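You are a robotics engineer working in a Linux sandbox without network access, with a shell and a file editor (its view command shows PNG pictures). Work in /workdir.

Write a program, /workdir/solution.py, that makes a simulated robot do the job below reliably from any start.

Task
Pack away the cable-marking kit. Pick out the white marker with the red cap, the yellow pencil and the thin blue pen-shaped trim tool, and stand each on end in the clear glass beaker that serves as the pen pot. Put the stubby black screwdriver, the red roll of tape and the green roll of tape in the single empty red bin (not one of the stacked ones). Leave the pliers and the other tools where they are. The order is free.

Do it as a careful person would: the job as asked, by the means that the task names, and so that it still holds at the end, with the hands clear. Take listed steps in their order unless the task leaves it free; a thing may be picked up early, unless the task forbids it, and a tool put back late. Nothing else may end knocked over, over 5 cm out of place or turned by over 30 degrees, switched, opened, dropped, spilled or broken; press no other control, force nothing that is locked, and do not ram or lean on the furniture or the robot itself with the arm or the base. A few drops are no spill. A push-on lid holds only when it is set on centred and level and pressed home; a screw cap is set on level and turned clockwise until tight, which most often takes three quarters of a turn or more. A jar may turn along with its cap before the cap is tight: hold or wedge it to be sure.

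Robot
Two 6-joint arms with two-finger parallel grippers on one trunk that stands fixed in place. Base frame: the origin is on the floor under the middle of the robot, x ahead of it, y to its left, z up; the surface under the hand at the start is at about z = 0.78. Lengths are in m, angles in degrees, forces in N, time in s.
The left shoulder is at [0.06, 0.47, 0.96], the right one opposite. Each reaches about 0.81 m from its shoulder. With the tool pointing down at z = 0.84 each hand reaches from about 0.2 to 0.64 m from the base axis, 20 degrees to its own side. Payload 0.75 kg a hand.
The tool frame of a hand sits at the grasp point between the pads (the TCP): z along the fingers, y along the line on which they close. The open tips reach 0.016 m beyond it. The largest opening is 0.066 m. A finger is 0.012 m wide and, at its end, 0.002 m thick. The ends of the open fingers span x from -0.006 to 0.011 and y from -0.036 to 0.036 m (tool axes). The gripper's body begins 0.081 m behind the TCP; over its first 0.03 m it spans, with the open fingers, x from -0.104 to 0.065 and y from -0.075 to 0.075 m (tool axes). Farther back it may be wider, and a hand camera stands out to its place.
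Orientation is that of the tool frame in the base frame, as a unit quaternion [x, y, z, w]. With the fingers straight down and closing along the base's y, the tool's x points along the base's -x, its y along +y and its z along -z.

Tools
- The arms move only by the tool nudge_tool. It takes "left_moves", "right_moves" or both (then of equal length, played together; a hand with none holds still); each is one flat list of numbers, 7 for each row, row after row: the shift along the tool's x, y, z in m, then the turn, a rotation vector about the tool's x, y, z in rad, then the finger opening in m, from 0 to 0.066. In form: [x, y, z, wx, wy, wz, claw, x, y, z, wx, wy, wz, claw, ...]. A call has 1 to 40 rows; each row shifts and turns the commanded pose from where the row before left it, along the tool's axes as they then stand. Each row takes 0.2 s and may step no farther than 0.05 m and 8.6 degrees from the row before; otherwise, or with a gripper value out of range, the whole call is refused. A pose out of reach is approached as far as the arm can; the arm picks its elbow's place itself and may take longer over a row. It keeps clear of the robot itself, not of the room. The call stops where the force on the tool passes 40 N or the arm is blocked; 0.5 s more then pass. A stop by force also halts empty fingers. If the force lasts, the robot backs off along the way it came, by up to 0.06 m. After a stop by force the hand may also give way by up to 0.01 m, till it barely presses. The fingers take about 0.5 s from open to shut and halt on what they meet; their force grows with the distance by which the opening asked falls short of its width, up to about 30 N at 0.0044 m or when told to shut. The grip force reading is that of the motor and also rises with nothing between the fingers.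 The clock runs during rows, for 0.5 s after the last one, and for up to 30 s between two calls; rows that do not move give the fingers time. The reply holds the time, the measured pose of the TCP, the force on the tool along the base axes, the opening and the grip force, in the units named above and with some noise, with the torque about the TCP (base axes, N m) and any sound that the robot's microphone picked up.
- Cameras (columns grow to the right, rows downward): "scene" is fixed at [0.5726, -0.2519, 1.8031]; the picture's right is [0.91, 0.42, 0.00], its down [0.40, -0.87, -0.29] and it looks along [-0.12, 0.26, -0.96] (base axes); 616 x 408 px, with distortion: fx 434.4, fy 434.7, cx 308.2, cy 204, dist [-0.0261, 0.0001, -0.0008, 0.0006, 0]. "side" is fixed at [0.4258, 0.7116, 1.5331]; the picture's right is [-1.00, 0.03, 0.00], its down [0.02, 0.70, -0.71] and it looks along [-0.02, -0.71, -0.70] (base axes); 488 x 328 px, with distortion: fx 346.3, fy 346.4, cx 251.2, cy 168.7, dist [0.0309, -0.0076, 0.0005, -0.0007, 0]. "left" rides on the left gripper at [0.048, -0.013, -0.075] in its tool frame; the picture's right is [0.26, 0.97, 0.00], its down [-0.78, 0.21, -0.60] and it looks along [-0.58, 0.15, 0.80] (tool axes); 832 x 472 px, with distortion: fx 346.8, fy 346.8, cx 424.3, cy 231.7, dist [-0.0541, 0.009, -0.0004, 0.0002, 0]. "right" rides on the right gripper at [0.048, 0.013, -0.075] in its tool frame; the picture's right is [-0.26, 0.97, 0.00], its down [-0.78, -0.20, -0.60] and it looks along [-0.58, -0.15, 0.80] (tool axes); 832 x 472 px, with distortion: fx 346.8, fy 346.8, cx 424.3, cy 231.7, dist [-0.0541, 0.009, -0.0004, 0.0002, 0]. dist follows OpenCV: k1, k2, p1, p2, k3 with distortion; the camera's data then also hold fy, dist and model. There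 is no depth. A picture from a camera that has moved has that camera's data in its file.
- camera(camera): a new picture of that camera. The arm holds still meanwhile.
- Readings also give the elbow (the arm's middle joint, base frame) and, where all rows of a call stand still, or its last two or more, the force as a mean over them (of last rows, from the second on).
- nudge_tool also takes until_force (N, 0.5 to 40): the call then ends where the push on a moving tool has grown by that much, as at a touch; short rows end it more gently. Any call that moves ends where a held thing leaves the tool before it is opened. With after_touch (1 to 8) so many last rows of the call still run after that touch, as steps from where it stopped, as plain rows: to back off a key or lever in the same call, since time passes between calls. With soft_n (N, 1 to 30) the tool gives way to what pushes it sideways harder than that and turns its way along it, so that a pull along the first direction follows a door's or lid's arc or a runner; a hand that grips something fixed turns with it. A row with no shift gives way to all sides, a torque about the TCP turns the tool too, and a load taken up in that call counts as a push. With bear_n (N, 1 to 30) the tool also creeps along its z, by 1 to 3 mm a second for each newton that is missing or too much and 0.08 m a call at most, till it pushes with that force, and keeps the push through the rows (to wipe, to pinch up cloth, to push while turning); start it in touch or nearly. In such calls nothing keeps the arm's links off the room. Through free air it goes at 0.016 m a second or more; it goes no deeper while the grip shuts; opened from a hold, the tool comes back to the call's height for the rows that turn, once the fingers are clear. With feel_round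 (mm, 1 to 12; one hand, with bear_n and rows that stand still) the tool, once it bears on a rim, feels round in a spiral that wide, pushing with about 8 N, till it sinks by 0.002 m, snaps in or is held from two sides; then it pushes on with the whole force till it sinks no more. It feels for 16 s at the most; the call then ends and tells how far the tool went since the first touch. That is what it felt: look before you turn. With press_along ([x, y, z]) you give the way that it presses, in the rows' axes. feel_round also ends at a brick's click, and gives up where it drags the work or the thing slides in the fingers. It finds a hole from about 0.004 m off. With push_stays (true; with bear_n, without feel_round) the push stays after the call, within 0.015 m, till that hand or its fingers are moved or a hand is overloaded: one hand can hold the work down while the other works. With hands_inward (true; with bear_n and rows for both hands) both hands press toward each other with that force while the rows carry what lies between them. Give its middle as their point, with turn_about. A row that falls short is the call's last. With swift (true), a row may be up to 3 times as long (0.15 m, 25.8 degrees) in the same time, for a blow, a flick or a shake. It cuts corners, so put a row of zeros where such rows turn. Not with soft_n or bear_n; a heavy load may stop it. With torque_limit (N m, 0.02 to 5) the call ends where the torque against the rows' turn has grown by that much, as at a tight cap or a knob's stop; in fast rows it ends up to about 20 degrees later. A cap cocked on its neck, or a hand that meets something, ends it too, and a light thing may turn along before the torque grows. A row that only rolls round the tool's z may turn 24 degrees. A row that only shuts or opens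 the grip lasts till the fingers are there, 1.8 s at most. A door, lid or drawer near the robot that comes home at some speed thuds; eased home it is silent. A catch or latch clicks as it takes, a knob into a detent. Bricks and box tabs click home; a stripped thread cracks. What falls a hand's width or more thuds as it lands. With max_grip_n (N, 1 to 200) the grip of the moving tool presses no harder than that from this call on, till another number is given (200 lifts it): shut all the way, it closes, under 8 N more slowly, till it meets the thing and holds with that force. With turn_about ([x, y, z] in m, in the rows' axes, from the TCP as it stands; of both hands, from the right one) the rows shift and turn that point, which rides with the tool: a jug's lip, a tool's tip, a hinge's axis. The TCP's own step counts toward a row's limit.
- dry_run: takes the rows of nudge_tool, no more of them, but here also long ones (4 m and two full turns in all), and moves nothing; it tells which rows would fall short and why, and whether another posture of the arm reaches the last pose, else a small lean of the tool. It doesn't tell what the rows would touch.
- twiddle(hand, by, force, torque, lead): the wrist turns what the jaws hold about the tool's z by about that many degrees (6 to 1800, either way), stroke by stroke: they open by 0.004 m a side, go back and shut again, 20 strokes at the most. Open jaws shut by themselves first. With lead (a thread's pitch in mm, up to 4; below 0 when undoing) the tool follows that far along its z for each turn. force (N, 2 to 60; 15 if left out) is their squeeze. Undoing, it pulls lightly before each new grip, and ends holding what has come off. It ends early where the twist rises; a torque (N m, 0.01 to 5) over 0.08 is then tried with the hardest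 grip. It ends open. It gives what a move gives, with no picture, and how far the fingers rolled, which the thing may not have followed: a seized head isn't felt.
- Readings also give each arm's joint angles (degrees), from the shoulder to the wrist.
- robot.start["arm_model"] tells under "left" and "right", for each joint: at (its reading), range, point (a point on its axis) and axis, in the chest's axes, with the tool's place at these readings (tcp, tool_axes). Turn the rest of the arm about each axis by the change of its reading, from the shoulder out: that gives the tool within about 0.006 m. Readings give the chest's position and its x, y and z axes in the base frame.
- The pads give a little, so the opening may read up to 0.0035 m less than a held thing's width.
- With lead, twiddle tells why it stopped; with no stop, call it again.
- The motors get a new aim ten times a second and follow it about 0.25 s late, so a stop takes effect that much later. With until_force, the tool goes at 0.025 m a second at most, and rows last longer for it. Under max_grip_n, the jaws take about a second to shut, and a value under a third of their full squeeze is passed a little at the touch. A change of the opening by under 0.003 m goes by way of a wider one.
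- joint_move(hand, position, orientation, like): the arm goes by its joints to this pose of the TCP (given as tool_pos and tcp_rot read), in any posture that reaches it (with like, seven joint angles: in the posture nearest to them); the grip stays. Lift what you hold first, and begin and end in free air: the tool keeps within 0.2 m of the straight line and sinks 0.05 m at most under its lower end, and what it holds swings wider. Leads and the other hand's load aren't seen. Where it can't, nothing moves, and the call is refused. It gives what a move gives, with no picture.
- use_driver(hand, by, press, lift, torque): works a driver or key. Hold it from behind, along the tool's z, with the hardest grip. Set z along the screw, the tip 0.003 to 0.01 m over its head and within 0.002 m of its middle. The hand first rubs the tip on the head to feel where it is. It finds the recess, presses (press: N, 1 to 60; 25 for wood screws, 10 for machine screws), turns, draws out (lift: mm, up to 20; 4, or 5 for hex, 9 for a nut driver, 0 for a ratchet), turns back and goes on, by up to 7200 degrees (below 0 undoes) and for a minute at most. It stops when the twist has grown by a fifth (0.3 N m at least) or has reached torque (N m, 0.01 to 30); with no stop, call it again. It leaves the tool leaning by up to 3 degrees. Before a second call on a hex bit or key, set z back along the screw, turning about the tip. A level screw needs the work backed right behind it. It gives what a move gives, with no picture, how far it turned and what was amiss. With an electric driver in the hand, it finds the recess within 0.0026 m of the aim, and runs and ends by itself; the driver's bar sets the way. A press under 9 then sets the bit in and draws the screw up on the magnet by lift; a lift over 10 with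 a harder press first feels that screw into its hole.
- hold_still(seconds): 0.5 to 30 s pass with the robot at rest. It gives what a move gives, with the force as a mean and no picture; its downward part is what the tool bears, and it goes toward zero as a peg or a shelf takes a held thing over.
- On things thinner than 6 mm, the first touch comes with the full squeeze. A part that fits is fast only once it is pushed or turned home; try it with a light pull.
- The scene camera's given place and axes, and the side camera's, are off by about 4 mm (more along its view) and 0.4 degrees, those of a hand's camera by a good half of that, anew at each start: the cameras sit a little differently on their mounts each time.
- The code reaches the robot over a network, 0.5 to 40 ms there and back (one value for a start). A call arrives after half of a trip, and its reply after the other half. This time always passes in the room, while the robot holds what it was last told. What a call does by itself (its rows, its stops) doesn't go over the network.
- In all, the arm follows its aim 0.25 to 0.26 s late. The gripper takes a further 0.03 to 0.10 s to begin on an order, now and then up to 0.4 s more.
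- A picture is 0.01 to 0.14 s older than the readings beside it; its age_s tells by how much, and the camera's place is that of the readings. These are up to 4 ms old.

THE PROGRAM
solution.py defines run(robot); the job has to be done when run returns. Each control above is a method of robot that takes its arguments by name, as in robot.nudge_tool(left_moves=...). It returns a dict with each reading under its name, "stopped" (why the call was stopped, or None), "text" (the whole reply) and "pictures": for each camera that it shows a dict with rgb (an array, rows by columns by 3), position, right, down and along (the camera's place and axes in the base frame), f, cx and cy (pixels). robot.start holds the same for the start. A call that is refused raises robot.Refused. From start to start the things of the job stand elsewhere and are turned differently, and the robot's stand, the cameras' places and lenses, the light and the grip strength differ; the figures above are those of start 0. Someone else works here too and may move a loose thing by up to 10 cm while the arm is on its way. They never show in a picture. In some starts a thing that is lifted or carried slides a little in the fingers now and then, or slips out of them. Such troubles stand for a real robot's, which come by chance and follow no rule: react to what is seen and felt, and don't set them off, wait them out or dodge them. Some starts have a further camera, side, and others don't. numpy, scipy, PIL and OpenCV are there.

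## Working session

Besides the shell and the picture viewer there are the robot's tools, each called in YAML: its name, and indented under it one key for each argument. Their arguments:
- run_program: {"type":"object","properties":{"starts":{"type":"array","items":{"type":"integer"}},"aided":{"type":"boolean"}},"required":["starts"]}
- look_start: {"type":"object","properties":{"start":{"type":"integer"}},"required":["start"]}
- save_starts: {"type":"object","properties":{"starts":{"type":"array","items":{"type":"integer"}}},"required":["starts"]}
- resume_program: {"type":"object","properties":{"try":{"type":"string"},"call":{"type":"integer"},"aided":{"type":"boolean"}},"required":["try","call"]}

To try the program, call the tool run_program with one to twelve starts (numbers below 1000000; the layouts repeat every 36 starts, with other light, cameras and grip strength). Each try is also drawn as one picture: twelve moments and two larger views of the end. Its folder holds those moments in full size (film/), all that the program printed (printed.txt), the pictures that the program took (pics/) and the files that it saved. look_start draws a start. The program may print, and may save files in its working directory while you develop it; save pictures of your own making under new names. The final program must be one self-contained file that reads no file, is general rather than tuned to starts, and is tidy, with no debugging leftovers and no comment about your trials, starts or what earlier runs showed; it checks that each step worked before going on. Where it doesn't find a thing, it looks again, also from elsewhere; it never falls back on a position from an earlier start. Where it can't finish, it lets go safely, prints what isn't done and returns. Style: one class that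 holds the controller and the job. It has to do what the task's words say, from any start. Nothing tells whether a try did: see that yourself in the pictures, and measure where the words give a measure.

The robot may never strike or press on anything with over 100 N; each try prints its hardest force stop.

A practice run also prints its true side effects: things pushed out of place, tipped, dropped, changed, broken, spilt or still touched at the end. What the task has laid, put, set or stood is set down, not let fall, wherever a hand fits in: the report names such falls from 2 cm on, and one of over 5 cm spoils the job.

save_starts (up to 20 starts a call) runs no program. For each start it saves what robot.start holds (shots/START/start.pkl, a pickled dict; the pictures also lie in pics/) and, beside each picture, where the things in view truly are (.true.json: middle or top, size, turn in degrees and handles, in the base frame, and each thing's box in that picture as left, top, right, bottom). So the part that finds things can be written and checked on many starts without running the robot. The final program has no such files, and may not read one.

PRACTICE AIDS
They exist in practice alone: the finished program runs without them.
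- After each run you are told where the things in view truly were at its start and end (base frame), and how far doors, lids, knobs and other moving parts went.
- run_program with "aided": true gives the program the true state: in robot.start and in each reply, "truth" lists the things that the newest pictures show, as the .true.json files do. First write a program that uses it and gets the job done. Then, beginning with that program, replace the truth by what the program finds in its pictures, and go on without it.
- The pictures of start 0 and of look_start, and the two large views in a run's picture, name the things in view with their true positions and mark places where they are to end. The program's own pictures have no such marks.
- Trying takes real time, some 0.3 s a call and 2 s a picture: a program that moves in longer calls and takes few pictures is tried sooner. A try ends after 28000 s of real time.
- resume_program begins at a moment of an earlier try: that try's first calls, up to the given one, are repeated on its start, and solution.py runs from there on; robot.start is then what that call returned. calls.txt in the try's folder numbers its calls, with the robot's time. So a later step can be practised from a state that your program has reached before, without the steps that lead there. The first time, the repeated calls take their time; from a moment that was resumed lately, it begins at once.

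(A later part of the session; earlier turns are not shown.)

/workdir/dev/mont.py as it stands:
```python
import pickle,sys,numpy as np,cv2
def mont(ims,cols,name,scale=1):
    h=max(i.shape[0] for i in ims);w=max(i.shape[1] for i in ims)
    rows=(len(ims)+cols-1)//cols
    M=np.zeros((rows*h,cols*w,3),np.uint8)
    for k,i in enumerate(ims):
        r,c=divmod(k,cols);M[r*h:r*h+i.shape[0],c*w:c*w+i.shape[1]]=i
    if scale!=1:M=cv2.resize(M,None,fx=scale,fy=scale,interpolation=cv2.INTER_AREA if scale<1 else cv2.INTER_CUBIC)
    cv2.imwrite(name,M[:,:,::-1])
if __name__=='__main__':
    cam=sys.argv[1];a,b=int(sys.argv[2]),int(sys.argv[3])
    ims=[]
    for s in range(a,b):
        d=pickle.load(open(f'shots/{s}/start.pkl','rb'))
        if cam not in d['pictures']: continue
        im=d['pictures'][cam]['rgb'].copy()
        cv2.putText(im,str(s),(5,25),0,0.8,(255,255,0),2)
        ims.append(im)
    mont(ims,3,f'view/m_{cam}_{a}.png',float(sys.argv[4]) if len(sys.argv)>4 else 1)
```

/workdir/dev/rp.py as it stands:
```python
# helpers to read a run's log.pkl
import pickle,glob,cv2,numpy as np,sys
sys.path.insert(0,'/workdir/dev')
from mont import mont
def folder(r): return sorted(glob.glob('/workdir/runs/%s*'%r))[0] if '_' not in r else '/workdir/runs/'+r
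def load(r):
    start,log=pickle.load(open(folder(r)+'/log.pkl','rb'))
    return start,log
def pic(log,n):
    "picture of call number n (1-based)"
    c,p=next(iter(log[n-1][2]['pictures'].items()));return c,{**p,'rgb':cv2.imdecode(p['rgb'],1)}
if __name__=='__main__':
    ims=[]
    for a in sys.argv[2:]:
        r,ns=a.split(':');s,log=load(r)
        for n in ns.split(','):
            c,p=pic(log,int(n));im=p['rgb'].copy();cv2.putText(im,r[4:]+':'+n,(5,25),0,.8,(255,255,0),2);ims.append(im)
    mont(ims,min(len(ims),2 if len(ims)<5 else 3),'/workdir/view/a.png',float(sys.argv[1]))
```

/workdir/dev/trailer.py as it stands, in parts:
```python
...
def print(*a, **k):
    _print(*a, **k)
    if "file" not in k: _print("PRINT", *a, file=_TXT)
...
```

```bash
cd /workdir && for s in 2 3 6 7 8 9; do echo == $s; grep -B7 -A2 "PRINT trying again: [^t]\|PRINT trying again: the [^m]" runs/009_start$s/log.txt | cut -c1-150 | grep -v "LOOK\|grain"; done
```

```text
== 2
   glide 20 l to [540.  165.8 878.9] off [ 0.9 -0.4 -1.2] 0.1 deg F [-3.6, 2.4, -9.3] w 0.0133
PUT t=54 n=20 left bin
   glide 21 l to [365.9 -94.7 930.1] off [ 0.3  1.1 -1.2] 0.3 deg F [-13.0, 24.5, -0.9] w 0.0132
   locate bin 2 0.012 True 0.90 sh 0.63 [397.5 -99.5 780. ] yaw 80 err [ -3   1 -40] tilt 0 0.4s
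PRINT trying again: the straight way is out of reach
BACK_OFF t=61 n=23 
   glide 25 l to [366.5 -94.2 989.1] off [ 0.7  0.8 -1. ] 0.3 deg F [-17.2, 30.5, -9.1] w 0.0132
== 3
   glide 63 l to [336.5  91.8 872.3] off [-0.3 -0.9  0.7] 0.2 deg F [-6.5, 11.4, 2.3] w 0.0663
   locate trim tool 1 0.012 True 0.94 sh 1.00 [388.8  94.7 783. ] yaw -178 err [8 1 0] tilt 0 0.4s
   glide 65 l to [342.1  93.  817.3] off [ 0.9 -0.6 -0.1] 0.2 deg F [1.6, -4.0, 5.2] w 0.0271
   glide 66 l to [342.1  93.  795.3] off [ 1.  -0.1  3.2] 0.3 deg F [4.1, -7.9, 15.3] w 0.0271
   grip 67 l 0.0 -> 0.0 17.2 F [-1.7, 1.9, 11.9]
PRINT trying again: the fingers missed the trim tool
BACK_OFF t=175 n=67 
   grip 69 l 0.015 -> 0.0151 0.0 F [0.6, -1.0, 0.2]
== 6
   glide 15 l to [581.7 182.  879.1] off [-0.5 -0.9 -1.9] 0.2 deg F [-19.6, 10.2, -0.3] w 0.0659
   locate green tape 1 0.012 True 0.97 sh 0.93 [582.7 155.2 789.5] yaw 0 err [7 1 0] tilt 0 0.1s
   glide 17 l to [583.  181.  824.1] off [-1.2 -1.4 -0.8] 0.3 deg F [-6.1, 2.0, 2.5] w 0.0352
   glide 18 l to [583.  181.  802.1] off [ 2.5  3.2 -0.3] 0.7 deg F [-3.5, 1.3, 5.2] w 0.0352
   grip 19 l 0.0 -> 0.0 22.5 F [4.3, -1.6, 4.3]
PRINT trying again: the fingers missed the green tape
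BACK_OFF t=53 n=19 
   grip 21 l 0.015 -> 0.015 0.0 F [-11.9, 6.1, 1.9]
== 7
   glide 15 l to [563.1 206.2 878.3] off [-0.3 -0.7  0.5] 0.3 deg F [-19.2, 10.5, -0.9] w 0.066
   locate green tape 1 0.012 True 0.98 sh 1.00 [575.5 181.8 789.5] yaw 0 err [4 3 0] tilt 0 0.0s
   glide 17 l to [564.4 205.  823.3] off [-0.5 -0.8  0.9] 0.4 deg F [4.2, -2.5, 5.7] w 0.0351
   glide 18 l to [564.4 205.  801.3] off [-0.4  1.7 -2.1] 0.5 deg F [-2.2, 0.7, 4.5] w 0.0351
   grip 19 l 0.0 -> 0.0001 25.6 F [-8.7, 3.4, 2.8]
PRINT trying again: the fingers missed the green tape
BACK_OFF t=54 n=19 
   grip 21 l 0.015 -> 0.0152 0.1 F [-12.4, 5.3, -0.2]
--
   locate pencil 1 0.012 True 0.97 sh 0.63 [354.7 113.7 783. ] yaw -50 err [5 4 0] tilt 0 0.4s
   glide 81 l to [387.5  75.  816.8] off [-1.1 -1.   0.1] 0.3 deg F [2.8, -3.3, 5.0] w 0.0267
   glide 82 l to [387.5  75.  794.8] off [ 0.1  0.9 -0.1] 0.2 deg F [-10.9, 14.0, 5.4] w 0.0266
   grip 83 l 0.0 -> 0.0056 32.8 F [-10.5, 14.1, 5.6]
   glide 84 l to [388.3  77.  871.7] off [ 0.6 -0.8  0.8] 0.4 deg F [-0.8, 0.5, -8.7] w 0.0
PUT t=213 n=84 left beaker
   STOP 85 stopped in row 1 (left hand): the held thing left the tool; the commanded pose is now the measured one
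PRINT trying again: stopped in row 1 (left hand): the held thing left the tool; the commanded pose is now the measured one
BACK_OFF t=214 n=85 
   grip 87 l 0.015 -> 0.015 0.0 F [6.4, -8.5, 2.4]
== 8
   locate bin 2 0.012 True 0.88 sh 0.73 [586.  -41.5 780. ] yaw 3 err [ -4   1 -40] tilt 0 0.4s
   glide 38 r to [571.6 -31.1 900.5] off [-2.6 -1.7  1.2] 0.2 deg F [-15.1, -13.2, 0.9] w 0.0137
   glide 39 r to [571.6 -31.1 833.5] off [ 3.2  4.3 11. ] 0.9 deg F [-13.7, -12.1, 10.1] w 0.0136
   glide 40 r to [571.6 -31.1 813.5] off [ 6.   2.8 12.7] 2.0 deg F [1.9, 2.8, 16.6] w 0.0136
   grip 41 r 0.024 -> 0.0247 0.0 F [-14.1, -11.2, 13.9]
PRINT trying again: the straight way is out of reach
BACK_OFF t=103 n=41 
   glide 44 r to [576.4 -28.8 885. ] off [-1.  -2.4 -8.1] 0.4 deg F [-11.3, -9.1, -2.0] w 0.0247
--
   glide 52 r to [ 596.2 -307.3  880.3] off [ 0.4 -1.4 -0.4] 0.3 deg F [1.3, 0.4, -9.0] w 0.0141
PUT t=136 n=52 right bin
   glide 53 r to [ 577.8 -115.9  969.8] off [ 0.8 -0.6  0.3] 0.4 deg F [-21.7, -15.6, -6.0] w 0.0141
   locate bin 2 0.012 True 0.85 sh 0.71 [577.5 -44.  780. ] yaw 1 err [ -4   1 -40] tilt 0 0.5s
PRINT trying again: the straight way is out of reach
BACK_OFF t=138 n=55 
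PUT t=142 n=57 right bin
== 9
   glide 15 l to [653.  225.2 881.5] off [-0.1  2.1  0.3] 0.3 deg F [-23.1, 10.1, -0.6] w 0.0662
   locate green tape 1 0.012 True 0.96 sh 0.81 [679.5 236.5 789.5] yaw 0 err [-6  0  0] tilt 0 0.1s
   glide 17 l to [653.8 224.4 826.5] off [ 0.6  1.7 -1.2] 0.5 deg F [1.9, -0.3, 4.0] w 0.035
   glide 18 l to [653.8 224.4 804.5] off [-0.2 -3.1  2.1] 0.7 deg F [3.4, -1.3, 5.1] w 0.035
   grip 19 l 0.0 -> 0.0001 25.6 F [-1.8, 0.8, 4.4]
PRINT trying again: the fingers missed the green tape
BACK_OFF t=54 n=19 
   grip 21 l 0.015 -> 0.0147 0.0 F [7.2, -2.4, 4.5]
--
   glide 78 l to [303.4 171.9 871.8] off [ 1.8 -0.7  1.5] 0.4 deg F [-6.3, 10.5, 1.3] w 0.0659
   locate pencil 1 0.012 True 0.98 sh 0.66 [347.5 191.3 783. ] yaw -156 err [-8 -1  0] tilt 0 0.4s
   glide 80 l to [301.2 170.9 816.8] off [ 0.8 -1.7 -0.4] 0.3 deg F [1.7, -1.4, 6.4] w 0.0268
   glide 81 l to [301.2 170.9 794.8] off [ 2.5 -0.2  2.6] 0.4 deg F [2.9, -7.1, 13.2] w 0.0273
   STOP 82 stopped in row 1 (left hand): the force on the tool passed its limit at 40 N (the readings are from after the stop); the commanded pose is 
PRINT trying again: stopped in row 1 (left hand): the force on the tool passed its limit at 40 N (the readings are from after the stop); the commanded
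BACK_OFF t=201 n=82 
   grip 84 l 0.034 -> 0.0339 0.1 F [4.6, -4.4, 1.0]
--
   locate bin 2 0.012 True 0.82 sh 0.93 [433. -49. 780.] yaw -99 err [ -7   1 -40] tilt 0 0.6s
   glide 105 l to [506.  -45.1 925.3] off [ 1.   0.5 13.8] 0.9 deg F [-18.9, 20.5, -2.8] w 0.0137
   glide 106 l to [506.  -45.1 858.3] off [ 2.9 -2.8  7.8] 1.2 deg F [14.9, -14.5, 13.2] w 0.0138
   glide 107 l to [506.  -45.1 838.3] off [ 5.2 -4.5 28.3] 2.9 deg F [8.4, -8.1, 22.7] w 0.0138
   grip 108 l 0.024 -> 0.0235 0.1 F [-14.4, 16.5, -2.2]
PRINT trying again: the straight way is out of reach
BACK_OFF t=269 n=108 
   glide 110 l to [511.2 -49.2 926.4] off [-5.7  5.3  8.5] 5.8 deg F [-12.5, 16.3, -3.4] w 0.0235
--
   leaning yellow 0.60 sh 1.00 [-0.014 -0.008  1.431 -1.   ]
   leaning blue 0.39 sh 1.00 [-0.015  0.027  3.012  1.   ]
TAKE_STOCK t=327 n=131 
   REFUSED nudge_tool row 1 steps farther than a row can; nothing moved
PRINT trying again: row 1 steps farther than a row can; nothing moved
BACK_OFF t=327 n=132 
TAKE_STOCK t=331 n=134 
```

```bash
cd /workdir && cat > dev/moves.py <<'EOF'
from rp import *
N={'marker pen':'marker','lab beaker':'beaker','pencil':'pencil','trim tool':'trim','stubby screwdriver':'stubby','stacking parts bin':'bin','insulating tape':'tape'}
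for r in sys.argv[1:]:
    s,log=load(r);last={};print('==',r)
    for n,(name,kw,rep) in enumerate([('s',0,s)]+log):
        if isinstance(rep,str):continue
        T=[t for t in rep.get('truth') or [] if t['name'] in N and t['centre'][1]>-.6]
        for t in T:
            k=N[t['name']];c=np.array(t['centre'])
            if k=='tape':
                if 'tapeG' not in last or 'tapeR' not in last: k='tapeG' if c[1]>0 else 'tapeR'
                else:
                    o=[u for u in T if u['name']==t['name']]
                    if len(o)==2:k='tapeR' if o[0] is t else 'tapeG'
                    else:k=min(('tapeG','tapeR'),key=lambda k:np.linalg.norm(last[k][0]-c))
            if k in last and (np.linalg.norm(last[k][0]-c)>.003 or abs(last[k][1]-t.get('tilt',0))>3):
                print(n,name[:5],k,np.round(c*1e3).astype(int),'d',np.round((c-last[k][0])*1e3).astype(int),'yaw',t['yaw'],'tilt',t.get('tilt'),end=' | ')
                last[k]=(c,t.get('tilt',0))
            last.setdefault(k,(c,t.get('tilt',0)))
    print()
EOF
cd dev; python3 moves.py 009_start3 009_start7 009_start9 | fold -w 4000 | sed 's/ | /\n/g' | cut -c1-100 | awk '{printf "%s ; ", $0} /==/{print ""}' | cut -c1-3000; python3 - <<'EOF'
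from rp import *
s,log=load('009_start7')
print(log[18][2].keys(), len(log[18][2].get('truth') or []));print(log[83][2]['text']);print(log[84][2]['text'][:300])
EOF
```

```text
== 009_start3 ; 
19 nudge tapeG [564 224 794] d [0 1 5] yaw 133.0 tilt 10 ; 20 nudge tapeG [566 225 870] d [ 2  1 76] yaw 133.0 tilt 10 ; 21 nudge tapeG [438 -32 907] d [-128 -257   37] yaw 12.0 tilt 24 ; 24 nudge tapeG [436 -30 895] d [ -2   2 -12] yaw 12.0 tilt 23 ; 25 nudge tapeG [435 -32 834] d [ -1  -2 -61] yaw 12.0 tilt 24 ; 26 nudge tapeG [438 -28 810] d [  3   4 -24] yaw 12.0 tilt 24 ; 27 nudge tapeG [441 -30 792] d [  3  -2 -18] yaw 13.0 tilt 0 ; 36 nudge tapeR [ 541 -320  869] d [ 1 -2 80] yaw -115.0 tilt 7 ; 37 nudge tapeR [432 -24 940] d [-109  296   71] yaw -64.0 tilt 21 ; 40 nudge tapeR [431 -21 929] d [ -1   3 -11] yaw -67.0 tilt 21 ; 41 nudge tapeR [433 -22 862] d [  2  -1 -67] yaw -67.0 tilt 21 ; 42 nudge tapeR [434 -23 845] d [  1  -1 -17] yaw -67.0 tilt 21 ; 43 nudge tapeR [433 -22 811] d [ -1   1 -34] yaw -73.0 tilt 0 ; 52 nudge stubby [ 326 -217  874] d [ 1  0 78] yaw -82.0 tilt 1 ; 53 nudge stubby [462 -48 953] d [136 169  79] yaw -38.0 tilt 17 ; 56 nudge stubby [457 -49 946] d [-5 -1 -7] yaw -48.0 tilt 18 ; 57 nudge stubby [459 -48 879] d [  2   1 -67] yaw -49.0 tilt 18 ; 58 nudge stubby [457 -50 859] d [ -2  -2 -20] yaw -48.0 tilt 18 ; 59 nudge stubby [468 -61 823] d [ 11 -11 -36] yaw -50.0 tilt 43 ; 65 nudge trim [435  68 783] d [ 54 -26   0] yaw 95.0 tilt 0 ; 78 nudge pencil [322 180 784] d [-1  3  1] yaw -67.0 tilt 1 ; 79 nudge pencil [322 180 859] d [ 0  0 75] yaw -67.0 tilt 1 ; 80 nudge pencil [539 112 958] d [217 -68  99] yaw -125.0 tilt 75 ; 84 nudge pencil [544 114 954] d [ 5  2 -4] yaw -125.0 tilt 77 ; 85 nudge pencil [544 115 869] d [  0   1 -85] yaw -125.0 tilt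 77 ; 86 nudge pencil [543 115 849] d [ -1   0 -20] yaw -125.0 tilt 77 ; 87 nudge pencil [550 102 840] d [  7 -13  -9] yaw -92.0 tilt 75 ;  ; == 009_start7 ; 
17 nudge tapeG [527 145 790] d [-45 -34   1] yaw 96.0 tilt 0 ; 18 nudge tapeG [521 140 789] d [-6 -5 -1] yaw 96.0 tilt 0 ; 30 nudge tapeR [ 523 -301  793] d [-2 -2  4] yaw -112.0 tilt 7 ; 31 nudge tapeR [ 524 -301  870] d [ 1  0 77] yaw -112.0 tilt 7 ; 32 nudge tapeR [ 353 -102  896] d [-171  199   26] yaw -25.0 tilt 1 ; 35 nudge tapeR [ 350 -101  887] d [-3  1 -9] yaw -26.0 tilt 1 ; 36 nudge tapeR [ 351 -101  821] d [  1   0 -66] yaw -26.0 tilt 1 ; 37 nudge tapeR [ 352 -102  800] d [  1  -1 -21] yaw -26.0 tilt 1 ; 38 nudge tapeR [ 351 -102  792] d [-1  0 -8] yaw -26.0 tilt 0 ; 47 nudge stubby [ 444 -277  874] d [ 0  0 78] yaw 85.0 tilt 3 ; 48 nudge stubby [ 383 -104  928] d [-61 173  54] yaw -6.0 tilt 3 ; 51 nudge stubby [ 382 -103  921] d [-1  1 -7] yaw -6.0 tilt 3 ; 52 nudge stubby [ 379 -102  853] d [ -3   1 -68] yaw -7.0 tilt 2 ; 53 nudge stubby [ 383 -103  833] d [  4  -1 -20] yaw -7.0 tilt 2 ; 54 nudge stubby [ 382 -103  818] d [ -1   0 -15] yaw -6.0 tilt 5 ; 63 nudge trim [438 118 862] d [ 4  1 79] yaw 22.0 tilt 3 ; 64 nudge trim [ 555   13 1021] d [ 117 -105  159] yaw -177.0 tilt 79 ; 65 nudge trim [557  11 968] d [  2  -2 -53] yaw -177.0 tilt 76 ; 69 nudge trim [565  19 959] d [ 8  8 -9] yaw -177.0 tilt 78 ; 70 nudge trim [565  19 872] d [  0   0 -87] yaw -178.0 tilt 78 ; 71 nudge trim [562  16 852] d [ -3  -3 -20] yaw -178.0 tilt 78 ; 72 nudge trim [563   1 839] d [  1 -15 -13] yaw -176.0 tilt 64 ; 83 nudge pencil [352 112 783] d [2 2 0] yaw -139.0 tilt 4 ; 84 nudge pencil [356  98 783] d [  4 -14   0] yaw 37.0 tilt 117 ; 97 nudge marker [410 213 876] d [ 3 -3 87] yaw 10.0 tilt 3 ; 98 nudge marker [583  12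 987] d [ 173 -201  111] yaw 96.0 tilt 82 ; 102 nudge marker [581  13 972] d [ -2   1 -15] yaw 98.0 tilt 82 ; 103 nudge marker [583  14 880] d [  2   1 -92] yaw 99.0 tilt 82 ; 104 nudge marker [578  11 853] d [ -5  -3 -27] yaw 104.0 tilt 81 ; 105 nudge marker [575   0 850] d [ -3 -11  -3] yaw 89.0 tilt 72 ; 116 nudge tapeG [521 142 793] d [0 2 4] yaw 97.0 tilt 6 ; 117 nudge tapeG [522 140 882] d [ 1 -2 89] yaw 97.0 tilt 7 ; 118 nudge tapeG [354 -89 961] d [-168 -229   79] yaw 20.0 tilt 32 ; 121 nudge tapeG [352 -90 955] d [-2 -1 -6] yaw 8.0 tilt 32 ; 122 nudge tapeG [352 -85 873] d [  0   5 -82] yaw 7.0 tilt 30 ; 123 nudge tapeG [350 -88 853] d [ -2  -3 -20] yaw 7.0 tilt 30 ; 124 nudge tapeG [351 -89 835] d [  1  -1 -18] yaw 1.0 tilt 31 ; 125 nudge stubby [ 380 -103  820] d [-2  0  2] yaw -6.0 tilt 12 ; 125 nudge tapeG [344 -83 827] d [-7  6 -8] yaw 3.0 tilt 47 ; 132 nudge pencil [358  99 785] d [2 1 2] yaw 35.0 tilt 117 ; 133 nudge pencil [361  96 873] d [ 3 -3 88] yaw 32.0 tilt 117 ; 134 nudge pencil [545  12 980] d [184 -84 107] yaw -64.0 tilt 93 ; 135 nudge pencil [545  12 977] d [ 0  0 -3] yaw -64.0 tilt 93 ; 138 nudge pencil [545   9 964] d [  0  -3 -13] yaw -62.0 tilt 95 ; 139 nudge pencil [545   8 876] d [  0  -1 -88] yaw -62.0 tilt 95 ; 140 nudge pencil [543   9 849] d [ -2   1 -27] yaw -62.0 tilt 95 ; 141 nudge pencil [552  
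17 nudge tapeG [622 270 789] d [-63  34   0] yaw -8.0 tilt 0 ; 30 nudge tapeR [ 511 -232  793] d [-3  1  4] yaw 89.0 tilt 8 ; 31 nudge tapeR [ 510 -232  869] d [-1  0 76] yaw 89.0 tilt 8 ; 32 nudge tapeR [487 -49 897] d [-23 183  28] yaw 113.0 tilt 3 ; 35 nudge tapeR [488 -48 894] d [ 1  1 -3] yaw 113.0 tilt 3 ; 36 nudge tapeR [485 -55 815] d [ -3  -7 -79] yaw 112.0 tilt 2 ; 37 nudge tapeR [487 -49 803] d [  2   6 -12] yaw 113.0 tilt 3 ; 38 nudge tapeR [488 -48 792] d [  1   1 -11] yaw 113.0 tilt 0 ; 47 nudge stubby [ 386 -276  873] d [ 0  0 77] yaw 64.0 tilt 1 ; 48 nudge stubby [462 -43 932] d [ 76 233  59] yaw 166.0 tilt 13 ; 51 nudge stubby [462 -41 924] d [ 0  2 -8] yaw 166.0 tilt 13 ; 52 nudge stubby [462 -42 857] d [  0  -1 -67] yaw 166.0 tilt 14 ; 53 nudge stubby [461 -42 837] d [ -1   0 -20] yaw 166.0 tilt 13 ; 54 nudge stubby [464 -40 818] d [  3   2 -19] yaw 168.0 tilt 3 ; 63 nudge trim [324  81 861] d [ 1 -4 78] yaw 122.0 tilt 1 ; 64 nudge trim [437 106 957] d [113  25  96] yaw -134.0 tilt 80 ; 68 nudge trim [442  92 958] d [  5 -14   1] yaw -135.0 tilt 81 ; 69 nudge trim [444  91 866] d [  2  -1 -92] yaw -135.0 tilt 81 ; 70 nudge trim [445  91 850] d [  1   0 -16] yaw -134.0 tilt 82 ; 71 nudge trim [452  83 842] d [ 7 -8 -8] yaw -126.0 tilt 73 ; 100 nudge tapeG [620 269 794] d [-2 -1  5] yaw -10.0 tilt 8 ; 101 nudge tapeG [621 267 880] d [ 1 -2 86] yaw -10.0 tilt 9 ; 102 nudge tapeG [388 -52 933] d [-233 -319   53] yaw 152.0 tilt 26 ; 105 nudge tapeG [494 -48 923] d [106   4 -10] yaw 165.0 tilt 31 ; 106 nudge tapeG [497 -51 852] d [  3  -3 -71] yaw 164.0 tilt 28 ; 107 nudge stubby [468 -45 818] d [ 4 -5  0] yaw 168.0 tilt 3 ; 107 nudge bin [443 -55 820] d [ 3 -5  0] yaw 84.0 tilt 0 ; 107 nudge tapeR [491 -52 792] d [ 3 -4  0] yaw 113.0 tilt 0 ; 108 nudge stubby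 [471 -46 818] d [ 3 -1  0] yaw 168.0 tilt 3 ; 108 nudge bin [449 -56 820] d [ 6 -1  0] yaw 84.0 tilt 0 ; 108 nudge tapeR [494 -53 792] d [ 3 -1  0] yaw 113.0 tilt 0 ; 108 nudge tapeG [504 -58 835] d [  7  -7 -17] yaw 160.0 tilt 24 ; 116 nudge pencil [356 192 783] d [0 0 0] yaw 116.0 tilt 63 ; 118 nudge pencil [358 190 784] d [ 2 -2  1] yaw 112.0 tilt 61 ; 119 nudge pencil [358 189 847] d [ 0 -1 63] yaw 108.0 tilt 67 ; 120 nudge pencil [411 124 958] d [ 53 -65 111] yaw -78.0 tilt 100 ; 124 nudge pencil [407 119 984] d [-4 -5 26] yaw -78.0 tilt 102 ; 125 nudge beaker [438 112 835] d [-1 16  8] yaw 65.0 tilt 18 ; 125 nudge pencil [453 128 891] d [ 46   9 -93] yaw -108.0 tilt 70 ; 125 nudge trim [430 137 844] d [-22  54   2] yaw -101.0 tilt 102 ; 126 nudge beaker [431 116 827] d [-7  4 -8] yaw 67.0 tilt 0 ; 126 nudge pencil [436 123 857] d [-17  -5 -34] yaw -106.0 tilt 70 ; 126 nudge trim [418 131 843] d [-12  -6  -1] yaw -104.0 tilt 103 ; 127 nudge pencil [436 114 837] d [  0  -9 -20] yaw -97.0 tilt 75 ; 127 nudge trim [414 125 843] d [-4 -6  0] yaw -104.0 tilt 105 ; 143 nudge marker [419 314 876] d [ 6  1 87] yaw -83.0 tilt 1 ; 144 nudge marker [446 106 983] d [  27 -208  107] ya
dict_keys(['stopped', 'text', 'time_s', 'left_tool_pos', 'left_tcp_rot', 'left_force', 'left_mean force', 'left_ft_torque', 'left_gripper_width', 'left_gripper_force', 'left_joint angles', 'left_elbow', 'right_tool_pos', 'right_tcp_rot', 'right_force', 'right_mean force', 'right_ft_torque', 'right_gripper_width', 'right_gripper_force', 'right_joint angles', 'right_elbow', "left joints allow a turn about the tool's z of", 'chest position', 'chest axes', 'truth', 'pictures']) 14
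time_s: 213.3
left_tool_pos: [0.3873, 0.0715, 0.8732]
left_tcp_rot: [0.408, 0.91, 0.035, -0.06]
left_force: [-0.8, 0.5, -8.7]
left_ft_torque: [-0.31, -0.14, -0.01]
left_gripper_width: 0.0
left_gripper_force: 25.5
left_joint angles: [50.8, 43.6, 0.0, 58.9, -0.5, 85.4, 2.5]
left_elbow: [0.2183, 0.2754, 1.1351]
right_tool_pos: [0.2173, -0.4497, 1.0501]
right_tcp_rot: [0.001, 1.0, -0.001, 0.0]
right_force: [5.3, 1.0, 0.5]
right_ft_torque: [0.02, -0.07, 0.0]
right_gripper_width: 0.0659
right_gripper_force: 0.1
right_joint angles: [7.5, -38.7, 0.0, 125.1, -0.1, 93.5, 7.6]
right_elbow: [-0.0813, -0.4906, 1.2283]
left joints allow a turn about the tool's z of: [170.0, -170.0]
chest position: [-0.0, 0.0001, 0.9601]
chest axes: [[1.0, 0.0, 0.0], [0.0, 1.0, 0.0], [0.0, 0.0, 1.0]]
time_s: 214.4
left_tool_pos: [0.388, 0.0715, 0.874]
left_tcp_rot: [0.409, 0.91, 0.033, -0.059]
left_force: [8.8, -9.7, 3.0]
left_ft_torque: [0.25, 0.29, -0.01]
left_gripper_width: 0.0
left_gripper_force: 25.4
left_joint angles: [50.7, 43.6, 0.0, 58.7, -0.4, 85.5, 2.3]
left_elbow: [0.2172, 0.277, 1.1
```

```bash
cd /workdir && grep -h "locate bin" runs/009_start9/log.txt | cut -c1-100; sed -n '/PICK.*pencil/,/TAKE/p' runs/009_start9/log.txt | tail -28 | cut -c1-130 | grep -v LOOK; grep "plan " runs/009_start8/log.txt runs/009_start2/log.txt| cut -c15-120; grep "locate trim" runs/009_start3/log.txt | tail -12 | head -4
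```

```text
   locate bin 1 0.55 True 0.88 sh 1.00 [433.5 -49.  780. ] yaw 83 err [ -7   1 -40] tilt 0 0.2s
   locate bin 7 0.012 True 0.94 sh 1.00 [431.5 -50.5 780. ] yaw 84 err [ -9  -1 -40] tilt 0 1.2s
   locate bin 1 0.012 True 0.88 sh 1.00 [433.5 -49.  780. ] yaw 83 err [ -7   1 -40] tilt 0 0.2s
   locate bin 1 0.012 True 0.88 sh 1.00 [433.5 -49.  780. ] yaw 83 err [ -7   1 -40] tilt 0 0.2s
   locate bin 2 0.012 True 0.87 sh 0.57 [433.5 -48.  780. ] yaw 83 err [ -7   2 -40] tilt 0 0.5s
   locate bin 1 0.012 True 0.88 sh 1.00 [433.5 -49.  780. ] yaw 83 err [ -7   1 -40] tilt 0 0.1s
   locate bin 2 0.012 True 0.90 sh 0.64 [432.5 -48.  780. ] yaw 83 err [ -8   2 -40] tilt 0 0.5s
   locate bin 1 0.012 True 0.88 sh 1.00 [433.5 -49.  780. ] yaw 83 err [ -7   1 -40] tilt 0 0.2s
   locate bin 1 0.012 True 0.88 sh 1.00 [433.5 -49.  780. ] yaw 83 err [ -7   1 -40] tilt 0 0.2s
   locate bin 1 0.012 True 0.88 sh 1.00 [433.5 -49.  780. ] yaw 83 err [ -7   1 -40] tilt 0 0.2s
   locate bin 1 0.012 True 0.88 sh 1.00 [433.5 -49.  780. ] yaw 83 err [ -7   1 -40] tilt 0 0.2s
   locate bin 2 0.012 True 0.82 sh 0.93 [433. -49. 780.] yaw -99 err [ -7   1 -40] tilt 0 0.6s
   locate bin 1 0.012 True 0.88 sh 1.00 [442.5 -55.  780. ] yaw 84 err [ -6   1 -40] tilt 0 0.2s
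   locate bin 1 0.012 True 0.88 sh 1.00 [443. -55. 780.] yaw 84 err [ -6   1 -40] tilt 0 0.1s
   locate bin 1 0.012 True 0.88 sh 1.00 [442.5 -55.  780. ] yaw 84 err [ -6   1 -40] tilt 0 0.2s
PICK t=280 n=113 pencil left > beaker
   glide 114 l to [304.  171.4 871.8] off [  0.4  -1.  -17.6] 6.2 deg F [-6.1, 10.2, 2.8] w 0.066
   grain False 0.70 shift [ 2.1  1.5 -1. ] 0.4s
   locate pencil 1 0.012 True 0.98 sh 0.67 [347.8 190.8 783. ] yaw -158 err [-8 -1  0] tilt 0 0.4s
   glide 116 l to [300.9 171.8 816.8] off [  5.1  -6.9 -17.5] 6.3 deg F [-7.0, 9.2, 3.8] w 0.0267
   glide 117 l to [300.9 171.8 794.8] off [-0.8 -3.3  2.9] 1.3 deg F [-5.9, 8.1, 4.4] w 0.0264
   grip 118 l 0.0 -> 0.0056 32.8 F [-5.5, 8.6, 6.3]
   glide 119 l to [299.1 170.8 874.3] off [  0.2   0.3 -15.6] 6.6 deg F [-1.3, -0.3, -9.0] w 0.0056
PUT t=296 n=119 left beaker
   glide 120 l to [ 427.3  104.1 1015.1] off [-37.8   9.9  -2.6] 19.8 deg F [9.0, -9.9, -2.6] w 0.0056
   glide 121 r to [ 363.6  -34.6 1038.2] off [-3.5  1.1 -2.8] 0.5 deg F [-10.4, -15.8, -4.2] w 0.066
   grain False 0.81 shift [-0.6  0.4  0.5] 0.4s
   held yellow 0.88 sh 1.00 [20.2  2. ] swing 1.2 [0.]
   locate beaker 2 0.012 True 0.76 sh 1.00 [432.7  97.3 780. ] yaw 0 err [ -6   1 -47] tilt 0 0.1s
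   glide 124 l to [ 426.8  104.6 1026.9] off [-43.6   8.2  10.8] 20.2 deg F [-8.5, 7.8, 0.5] w 0.0056
   glide 125 l to [426.8 104.6 939.9] off [23.7 20.4  5.6] 1.4 deg F [-9.2, 6.6, 4.2] w 0.0048
   glide 126 l to [426.8 104.6 919.9] off [ 6.2 13.4 -9.3] 1.2 deg F [2.4, -0.6, 9.3] w 0.0048
   grip 127 l 0.016 -> 0.0161 0.1 F [1.9, -2.0, 1.1]
   glide 128 l to [ 433.   118.  1025.6] off [-47.1   2.4  19.2] 20.0 deg F [1.0, -0.7, -10.1] w 0.0161
   grain False 0.84 shift [-0.4  0.4  0.3] 0.5s
   leaning yellow 0.60 sh 1.00 [-0.014 -0.008  1.431 -1.   ]
   leaning blue 0.39 sh 1.00 [-0.015  0.027  3.012  1.   ]
TAKE_STOCK t=327 n=131 
8/log.txt:  plan green tape bin left 6.6+101.4 w62 p-45 c0 [ 0.     0.005 -0.239  0.489  0.023] 1.3s
8/log.txt:  plan green tape table left 5.9+0.3 w62 p-50 c0 [ 0.433 -0.07   5.798  0.   ] 0.7s
8/log.txt:  plan green tape bin right 0.5+5.4 w15 p0 c-8 [-0.01   0.026 -0.127  0.489  0.003] 5.7s
8/log.txt:  plan red tape bin right 1.1+3.9 w15 p-16 c-8 [ 0.004  0.045 -0.324  0.239  0.014] 6.6s
8/log.txt:  plan screwdriver bin right 0.1+3.1 w34 p0 c0 [-0.005  0.047  0.928  0.639  0.013] 3.0s
8/log.txt:  plan trim tool beaker left 1.4+0.6 w7 p-16 c-7 [-1.959  0.375 -0.016  0.     0.005] 0.9s
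8/log.txt:  plan pencil beaker left 0.0+0.8 w7 p0 c0 [-0.649  0.225 -0.015 -0.01   0.009] 1.6s
8/log.txt:  plan marker beaker left 0.7+3.0 w20 p-8 c0 [ 0.248  0.1   -0.008  0.016  0.005] 3.5s
2/log.txt:  plan green tape bin left 0.6+4.0 w15 p0 c8 [ 0.01  -0.052 -2.201  0.464  0.003] 4.4s
2/log.txt:  plan red tape bin right 0.5+0.1 w15 p0 c-8 [-1.000e-03 -5.000e-02  1.306e+00  0.000e+00  4.000
2/log.txt:  plan screwdriver bin right 0.0+2.4 w34 p8 c0 [-0.006  0.051  5.491  0.194  0.011] 4.2s
2/log.txt:  plan trim tool beaker left 0.6+0.7 w7 p8 c0 [-1.486  0.25  -0.01  -0.005  0.004] 2.5s
2/log.txt:  plan pencil beaker left 0.0+0.9 w7 p0 c0 [-0.663  0.15  -0.015  0.01   0.01 ] 3.1s
2/log.txt:  plan marker beaker left 0.2+2.3 w18 p8 c0 [-0.7    0.025 -0.008 -0.016  0.003] 4.6s
2/log.txt:  plan marker beaker left 0.2+2.3 w18 p8 c0 [-0.7    0.025 -0.008 -0.016  0.003] 4.2s
2/log.txt:  plan marker beaker left 0.2+2.3 w18 p8 c0 [-0.7    0.025 -0.008 -0.016  0.003] 3.8s
2/log.txt:  plan marker beaker left 0.2+2.3 w18 p8 c0 [-0.7    0.025 -0.008 -0.016  0.003] 4.0s
2/log.txt:  plan marker beaker left 0.2+2.3 w18 p8 c0 [-0.7    0.025 -0.008 -0.016  0.003] 3.9s
2/log.txt:  plan marker beaker left 0.2+2.3 w18 p8 c0 [-0.7    0.025 -0.008 -0.016  0.003] 4.1s
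   locate trim tool 1 0.13 True 0.66 sh 1.00 [383.2  94.1 783. ] yaw -177 err [2 0 0] tilt 0 0.4s
   locate trim tool 1 0.012 True 0.94 sh 1.00 [388.8  94.7 783. ] yaw -178 err [8 1 0] tilt 0 0.4s
   locate trim tool 1 0.012 False 0.62 sh 1.00 [440.5  68.7 783. ] yaw -176 err [-46  27   0] tilt 0 0.3s
   locate trim tool 1 0.13 False 0.62 sh 1.00 [440.7  68.6 783. ] yaw -176 err [-46  27   0] tilt 0 0.4s
```

```bash
cd /workdir && python3 - <<'EOF'
import sys;sys.path.insert(0,'dev')
from rp import *
for r,a,b in(('009_start9',100,131),('009_start3',66,74),('009_start8',30,48)):
    s,log=load(r);print(r,[(n,pic(log,n)[0]) for n in range(a,b) if log[n-1][0]=='camera'])
EOF
python3 dev/rp.py 0.62 009_start9:103,104,122,123,129,130
```

```text
009_start9 [(103, 'left'), (104, 'scene'), (113, 'scene'), (115, 'left'), (122, 'right'), (123, 'scene'), (130, 'right')]
009_start3 [(73, 'scene')]
009_start8 [(30, 'right'), (36, 'right'), (37, 'scene'), (46, 'scene')]Traceback (most recent call last):
  File "/workdir/dev/rp.py", line 17, in <module>
    c,p=pic(log,int(n));im=p['rgb'].copy();cv2.putText(im,r[4:]+':'+n,(5,25),0,.8,(255,255,0),2);ims.append(im)
        ~~~^^^^^^^^^^^^
  File "/workdir/dev/rp.py", line 11, in pic
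    c,p=next(iter(log[n-1][2]['pictures'].items()));return c,{**p,'rgb':cv2.imdecode(p['rgb'],1)}
        ~~~~^^^^^^^^^^^^^^^^^^^^^^^^^^^^^^^^^^^^^^^
StopIteration
```

View /workdir/view/a.png

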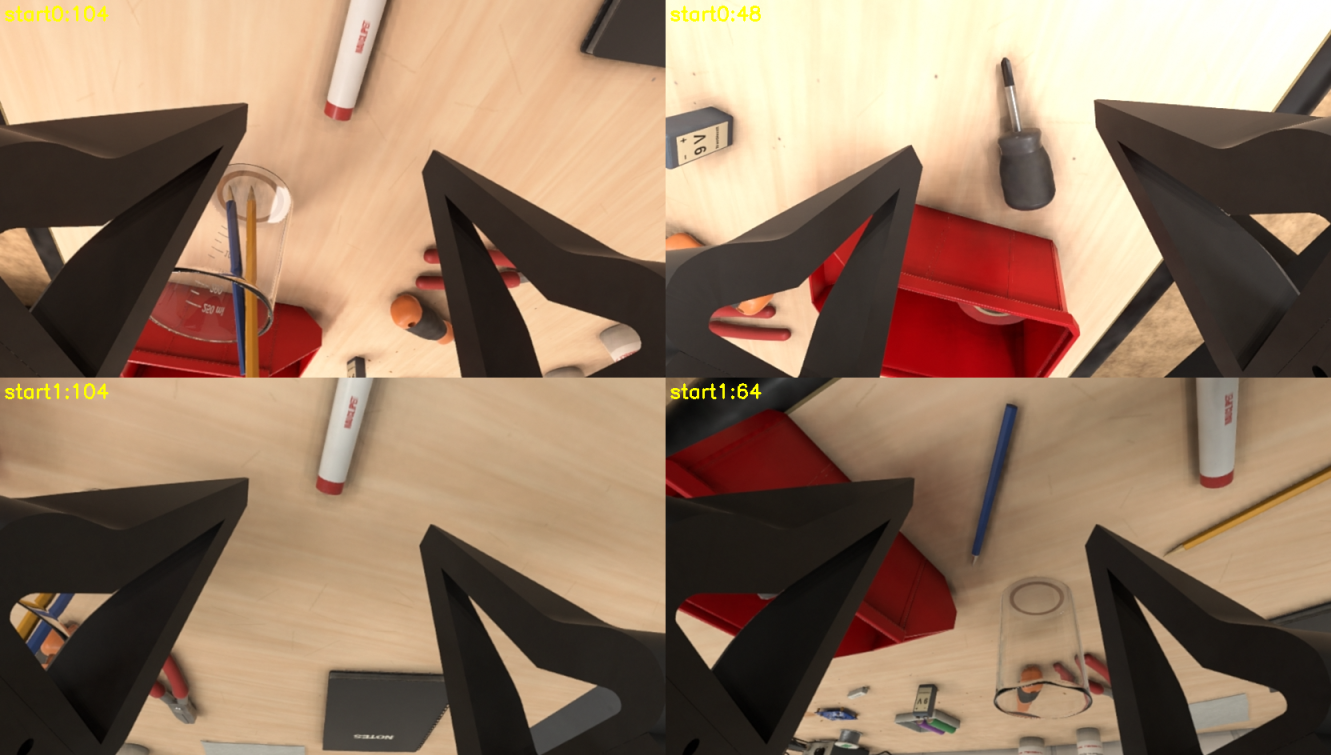

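```bash
cd /workdir && python3 - <<'EOF'
import sys;sys.path.insert(0,'dev')
from rp import *
s,log=load('009_start9')
for n in (82,102,105,106,107,110,111,112):
    name,kw,r=log[n-1];print(n,name,len(kw.get('left_moves',[]))//7,r['left_joint angles'],[l for l in r['text'].split('\n') if not l.startswith(('left','right','chest','time'))])
print(np.array(log[81][1]['left_moves']).reshape(-1,7))
import re,collections
K=set()
for f in glob.glob('runs/009*'):
    s,log=load(f.split('/')[1])
    for name,kw,r in log:
        if isinstance(r,dict):
            for l in r['text'].split('\n'):
                if not l.startswith(('left_','right_','chest','time')):K.add(re.sub(r'[-\d.]+','#',l)[:200])
print(*K,sep='\n')
# statistics of landing errors
E=collections.defaultdict(list)
for f in glob.glob('runs/00[89]*/log.txt'):
    if 'start9' in f:continue
    for blk in re.split(r'\n(?=PICK|PUT|TAKE|BACK)',open(f).read()):
        g=[np.array(m.split(),float) for m in re.findall(r'glide .*? off \[(.*?)\]',blk)]
        if blk.startswith('PICK') and len(g)==4:E['pick'].append(g)
        if blk.startswith('PUT') and len(g)>=5:E['put'].append([g[0]]+g[-4:])
np.set_printoptions(precision=2,suppress=True)
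for k,v in E.items():
    v=np.array(v);v=v[abs(v[:,1:]).max((1,2))<8];print(k,len(v));print('mean',v.mean(0).tolist().__repr__()[:0],v.mean(0),'\nsd',v.std(0))
    for i in (1,2):print(i,[round(np.corrcoef(v[:,i,a],v[:,i+1,a])[0,1],2) for a in range(3)])
EOF
```

```text
82 nudge_tool 2 [54.6, 23.1, 0.0, 113.5, -11.3, 40.5, -91.3] ['stops so far: 1, the hardest at 40 N', 'stopped in row 1 (left hand): the force on the tool passed its limit at 40 N (the readings are from after the stop); the commanded pose is now the measured one']
102 nudge_tool 33 [56.5, 40.9, 0.0, 52.7, 1.0, 59.4, 127.4] ['stops so far: 1, the hardest at 40 N']
105 nudge_tool 7 [48.6, 57.1, 0.0, 25.6, 1.1, 65.1, 130.9] ['stops so far: 1, the hardest at 40 N']
106 nudge_tool 7 [48.6, 58.2, 0.0, 37.5, 1.5, 51.9, 130.5] ['stops so far: 1, the hardest at 40 N']
107 nudge_tool 5 [48.7, 57.3, 0.0, 39.8, 0.9, 48.7, 130.7] ['stops so far: 1, the hardest at 40 N']
110 nudge_tool 6 [48.9, 46.8, 0.0, 49.0, 0.2, 44.3, 131.4] ['stops so far: 1, the hardest at 40 N']
111 hold_still 0 [48.9, 46.8, 0.0, 48.9, 0.2, 44.4, 131.4] ['stops so far: 1, the hardest at 40 N']
112 nudge_tool 31 [-3.3, -44.9, 0.0, 137.3, 4.8, 83.4, -3.2] ['stops so far: 1, the hardest at 40 N']
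[[0. 0. 0. 0. 0. 0. 0.]
 [0. 0. 0. 0. 0. 0. 0.]]
stops so far: #, the hardest at # N
left hand out of reach, approached as far as the arm can: row # (row #: the arm is stretched; short by # m and # degrees)
left joints allow a turn about the tool's z of: [#, #]
taken
right joints allow a turn about the tool's z of: [#, #]
stopped in row # (left hand): the held thing left the tool; the commanded pose is now the measured one
stopped in row # (left hand): the force on the tool passed its limit at # N (the readings are from after the stop); the commanded pose is now the measured one
left hand out of reach, approached as far as the arm can: row # (row #: joint # at its end (# is at the shoulder); short by # m and # degrees)
pick 48
mean  [[ 0.31 -0.29  0.71]
 [ 0.19  0.14  0.32]
 [ 0.03 -0.18  0.67]
 [ 0.51 -0.28 -0.28]] 
sd [[1.19 1.22 1.  ]
 [1.01 0.95 1.03]
 [0.87 1.11 1.63]
 [0.99 1.04 1.06]]
1 [np.float64(-0.2), np.float64(-0.44), np.float64(-0.02)]
2 [np.float64(0.32), np.float64(0.35), np.float64(-0.07)]
put 45
mean  [[-0.04 -0.2  -0.44]
 [-0.05  0.1  -0.78]
 [ 0.03 -0.01  0.21]
 [ 0.2  -0.26 -0.02]
 [ 0.11  0.13 -0.12]] 
sd [[1.25 1.13 3.02]
 [0.83 0.7  1.1 ]
 [1.1  1.17 1.47]
 [1.01 1.18 1.11]
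 [1.22 1.06 1.48]]
1 [np.float64(-0.53), np.float64(-0.57), np.float64(-0.49)]
2 [np.float64(-0.53), np.float64(-0.56), np.float64(-0.23)]
```

```bash
cd /workdir && python3 - <<'EOF'
import sys;sys.path.insert(0,'dev')
from rp import *
s,log=load('009_start9')
for n in (80,81,82,83):
    r=log[n-1][2];print(n,r['time_s'],r['left_tool_pos'],r['left_force'],r['left_ft_torque'],r['left_gripper_width'],r['left_gripper_force'],r['left_joint angles'])
EOF
grep "plan pencil" runs/009_start9/log.txt runs/009_start7/log.txt; grep -h -B1 "grip .* 0.0 ->" runs/009*/log.txt | grep -A1 "79[45]\.[0-9]\] off" | cut -c1-120 | grep -v "^--" | paste - - | awk '{$1="";print}' | sed 's/to \[.*\] off/off/' | cut -c1-150; python3 dev/rp.py 0.62 009_start9:79,103,104 009_start3:73 009_start8:36,37
```

```text
80 199.1 [0.3066, 0.1636, 0.8163] [1.7, -1.4, 6.4] [0.26, 0.22, 0.1] 0.0268 0.1 [55.1, 20.8, 0.0, 112.6, -11.2, 43.7, -91.5]
81 200.5 [0.3078, 0.1654, 0.7968] [2.9, -7.1, 13.2] [0.58, 0.36, 0.16] 0.0273 1.2 [54.6, 23.2, 0.0, 113.4, -11.5, 40.2, -91.1]
82 201.2 [0.3069, 0.1667, 0.7967] [-2.1, 2.4, -0.2] [-0.12, -0.13, -0.06] 0.019 0.0 [54.6, 23.1, 0.0, 113.5, -11.3, 40.5, -91.3]
83 202.2 [0.3069, 0.1666, 0.7967] [-2.3, 1.7, 1.1] [-0.04, -0.1, -0.04] 0.019 0.1 [54.5, 23.1, 0.0, 113.5, -11.3, 40.5, -91.3]
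runs/009_start9/log.txt:  plan pencil beaker left 0.3+0.2 w7 p8 c0 [-0.746  0.175 -0.012  0.008  0.005] 2.1s
runs/009_start9/log.txt:  plan pencil beaker left 0.3+0.2 w7 p8 c0 [-0.746  0.175 -0.012  0.008  0.005] 2.3s
runs/009_start7/log.txt:  plan pencil beaker left 0.1+0.9 w7 p8 c0 [-1.404  0.175 -0.012  0.014  0.005] 3.3s
runs/009_start7/log.txt:  plan pencil beaker left 0.1+1.7 w7 p8 c0 [-1.63   0.1   -0.004 -0.021  0.007] 2.2s
 72 l off [-0.4 -0.4 3.9] 0.3 deg F [-1.0, -0.4, 13.3] w 0.0267 grip 73 l 0.0 -> 0.0058 31.6 F [-1.4, 0.1, 12.2]
 92 l off [0.9 1.1 3.6] 0.5 deg F [0.0, 2.5, 12.7] w 0.0269 grip 93 l 0.0 -> 0.0058 31.0 F [-10.2, 13.6, 10.8]
 66 l off [ 1. -0.1 3.2] 0.3 deg F [4.1, -7.9, 15.3] w 0.0271 grip 67 l 0.0 -> 0.0 17.2 F [-1.7, 1.9, 11.9]
 77 l off [0.1 0.4 3.3] 0.2 deg F [2.8, -3.0, 15.6] w 0.0271 grip 78 l 0.0 -> 0.0063 22.0 F [1.7, -1.2, 15.7]
 86 l off [1.6 1.6 3.9] 0.3 deg F [-3.2, 2.4, 11.4] w 0.0267 grip 87 l 0.0 -> 0.0054 29.1 F [-1.3, 0.5, 12.8]
 80 l off [1.1 1.6 2.1] 0.7 deg F [-12.5, 24.0, 9.4] w 0.0269 grip 81 l 0.0 -> 0.0058 33.2 F [-9.8, 18.0, 6.6]
 100 l off [1. 0.4 2.3] 0.2 deg F [0.3, -0.6, 15.3] w 0.0275 grip 101 l 0.0 -> 0.0057 32.6 F [-1.7, 3.2, 16.0]
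 61 l off [-0.7 1.2 0.9] 0.2 deg F [0.7, -1.2, 6.7] w 0.027 grip 62 l 0.0 -> 0.0055 28.1 F [-5.8, 5.4, 4.8]
 81 l off [-0.4 -1.1 0.9] 0.4 deg F [-3.6, 5.8, 7.1] w 0.0269 grip 82 l 0.0 -> 0.0059 27.8 F [-4.7, 6.1, 10.9]
 61 l off [ 0.2 -0.1 0.8] 0.3 deg F [1.5, -2.6, 8.1] w 0.0268 grip 62 l 0.0 -> 0.0059 33.4 F [-7.5, 6.3, 6.1]
 82 l off [ 0.1 0.9 -0.1] 0.2 deg F [-10.9, 14.0, 5.4] w 0.0266 grip 83 l 0.0 -> 0.0056 32.8 F [-10.5, 14.1, 5.6]
 131 l off [ 0.7 0. -0.1] 0.3 deg F [4.3, -4.6, 7.2] w 0.027 grip 132 l 0.0 -> 0.0057 32.6 F [-2.5, 2.8, 6.5]
 107 l off [-0.1 0.7 2.4] 0.4 deg F [2.9, -1.2, 12.4] w 0.0268 grip 108 l 0.0 -> 0.0058 32.9 F [-4.4, 1.0, 13.8]
 61 l off [ 0.7 -0.4 2.5] 0.2 deg F [0.9, -2.2, 12.9] w 0.0266 grip 62 l 0.0 -> 0.0056 33.0 F [-0.6, 1.2, 14.5]
 117 l off [-0.8 -3.3 2.9] 1.3 deg F [-5.9, 8.1, 4.4] w 0.0264 grip 118 l 0.0 -> 0.0056 32.8 F [-5.5, 8.6, 6.3]
```

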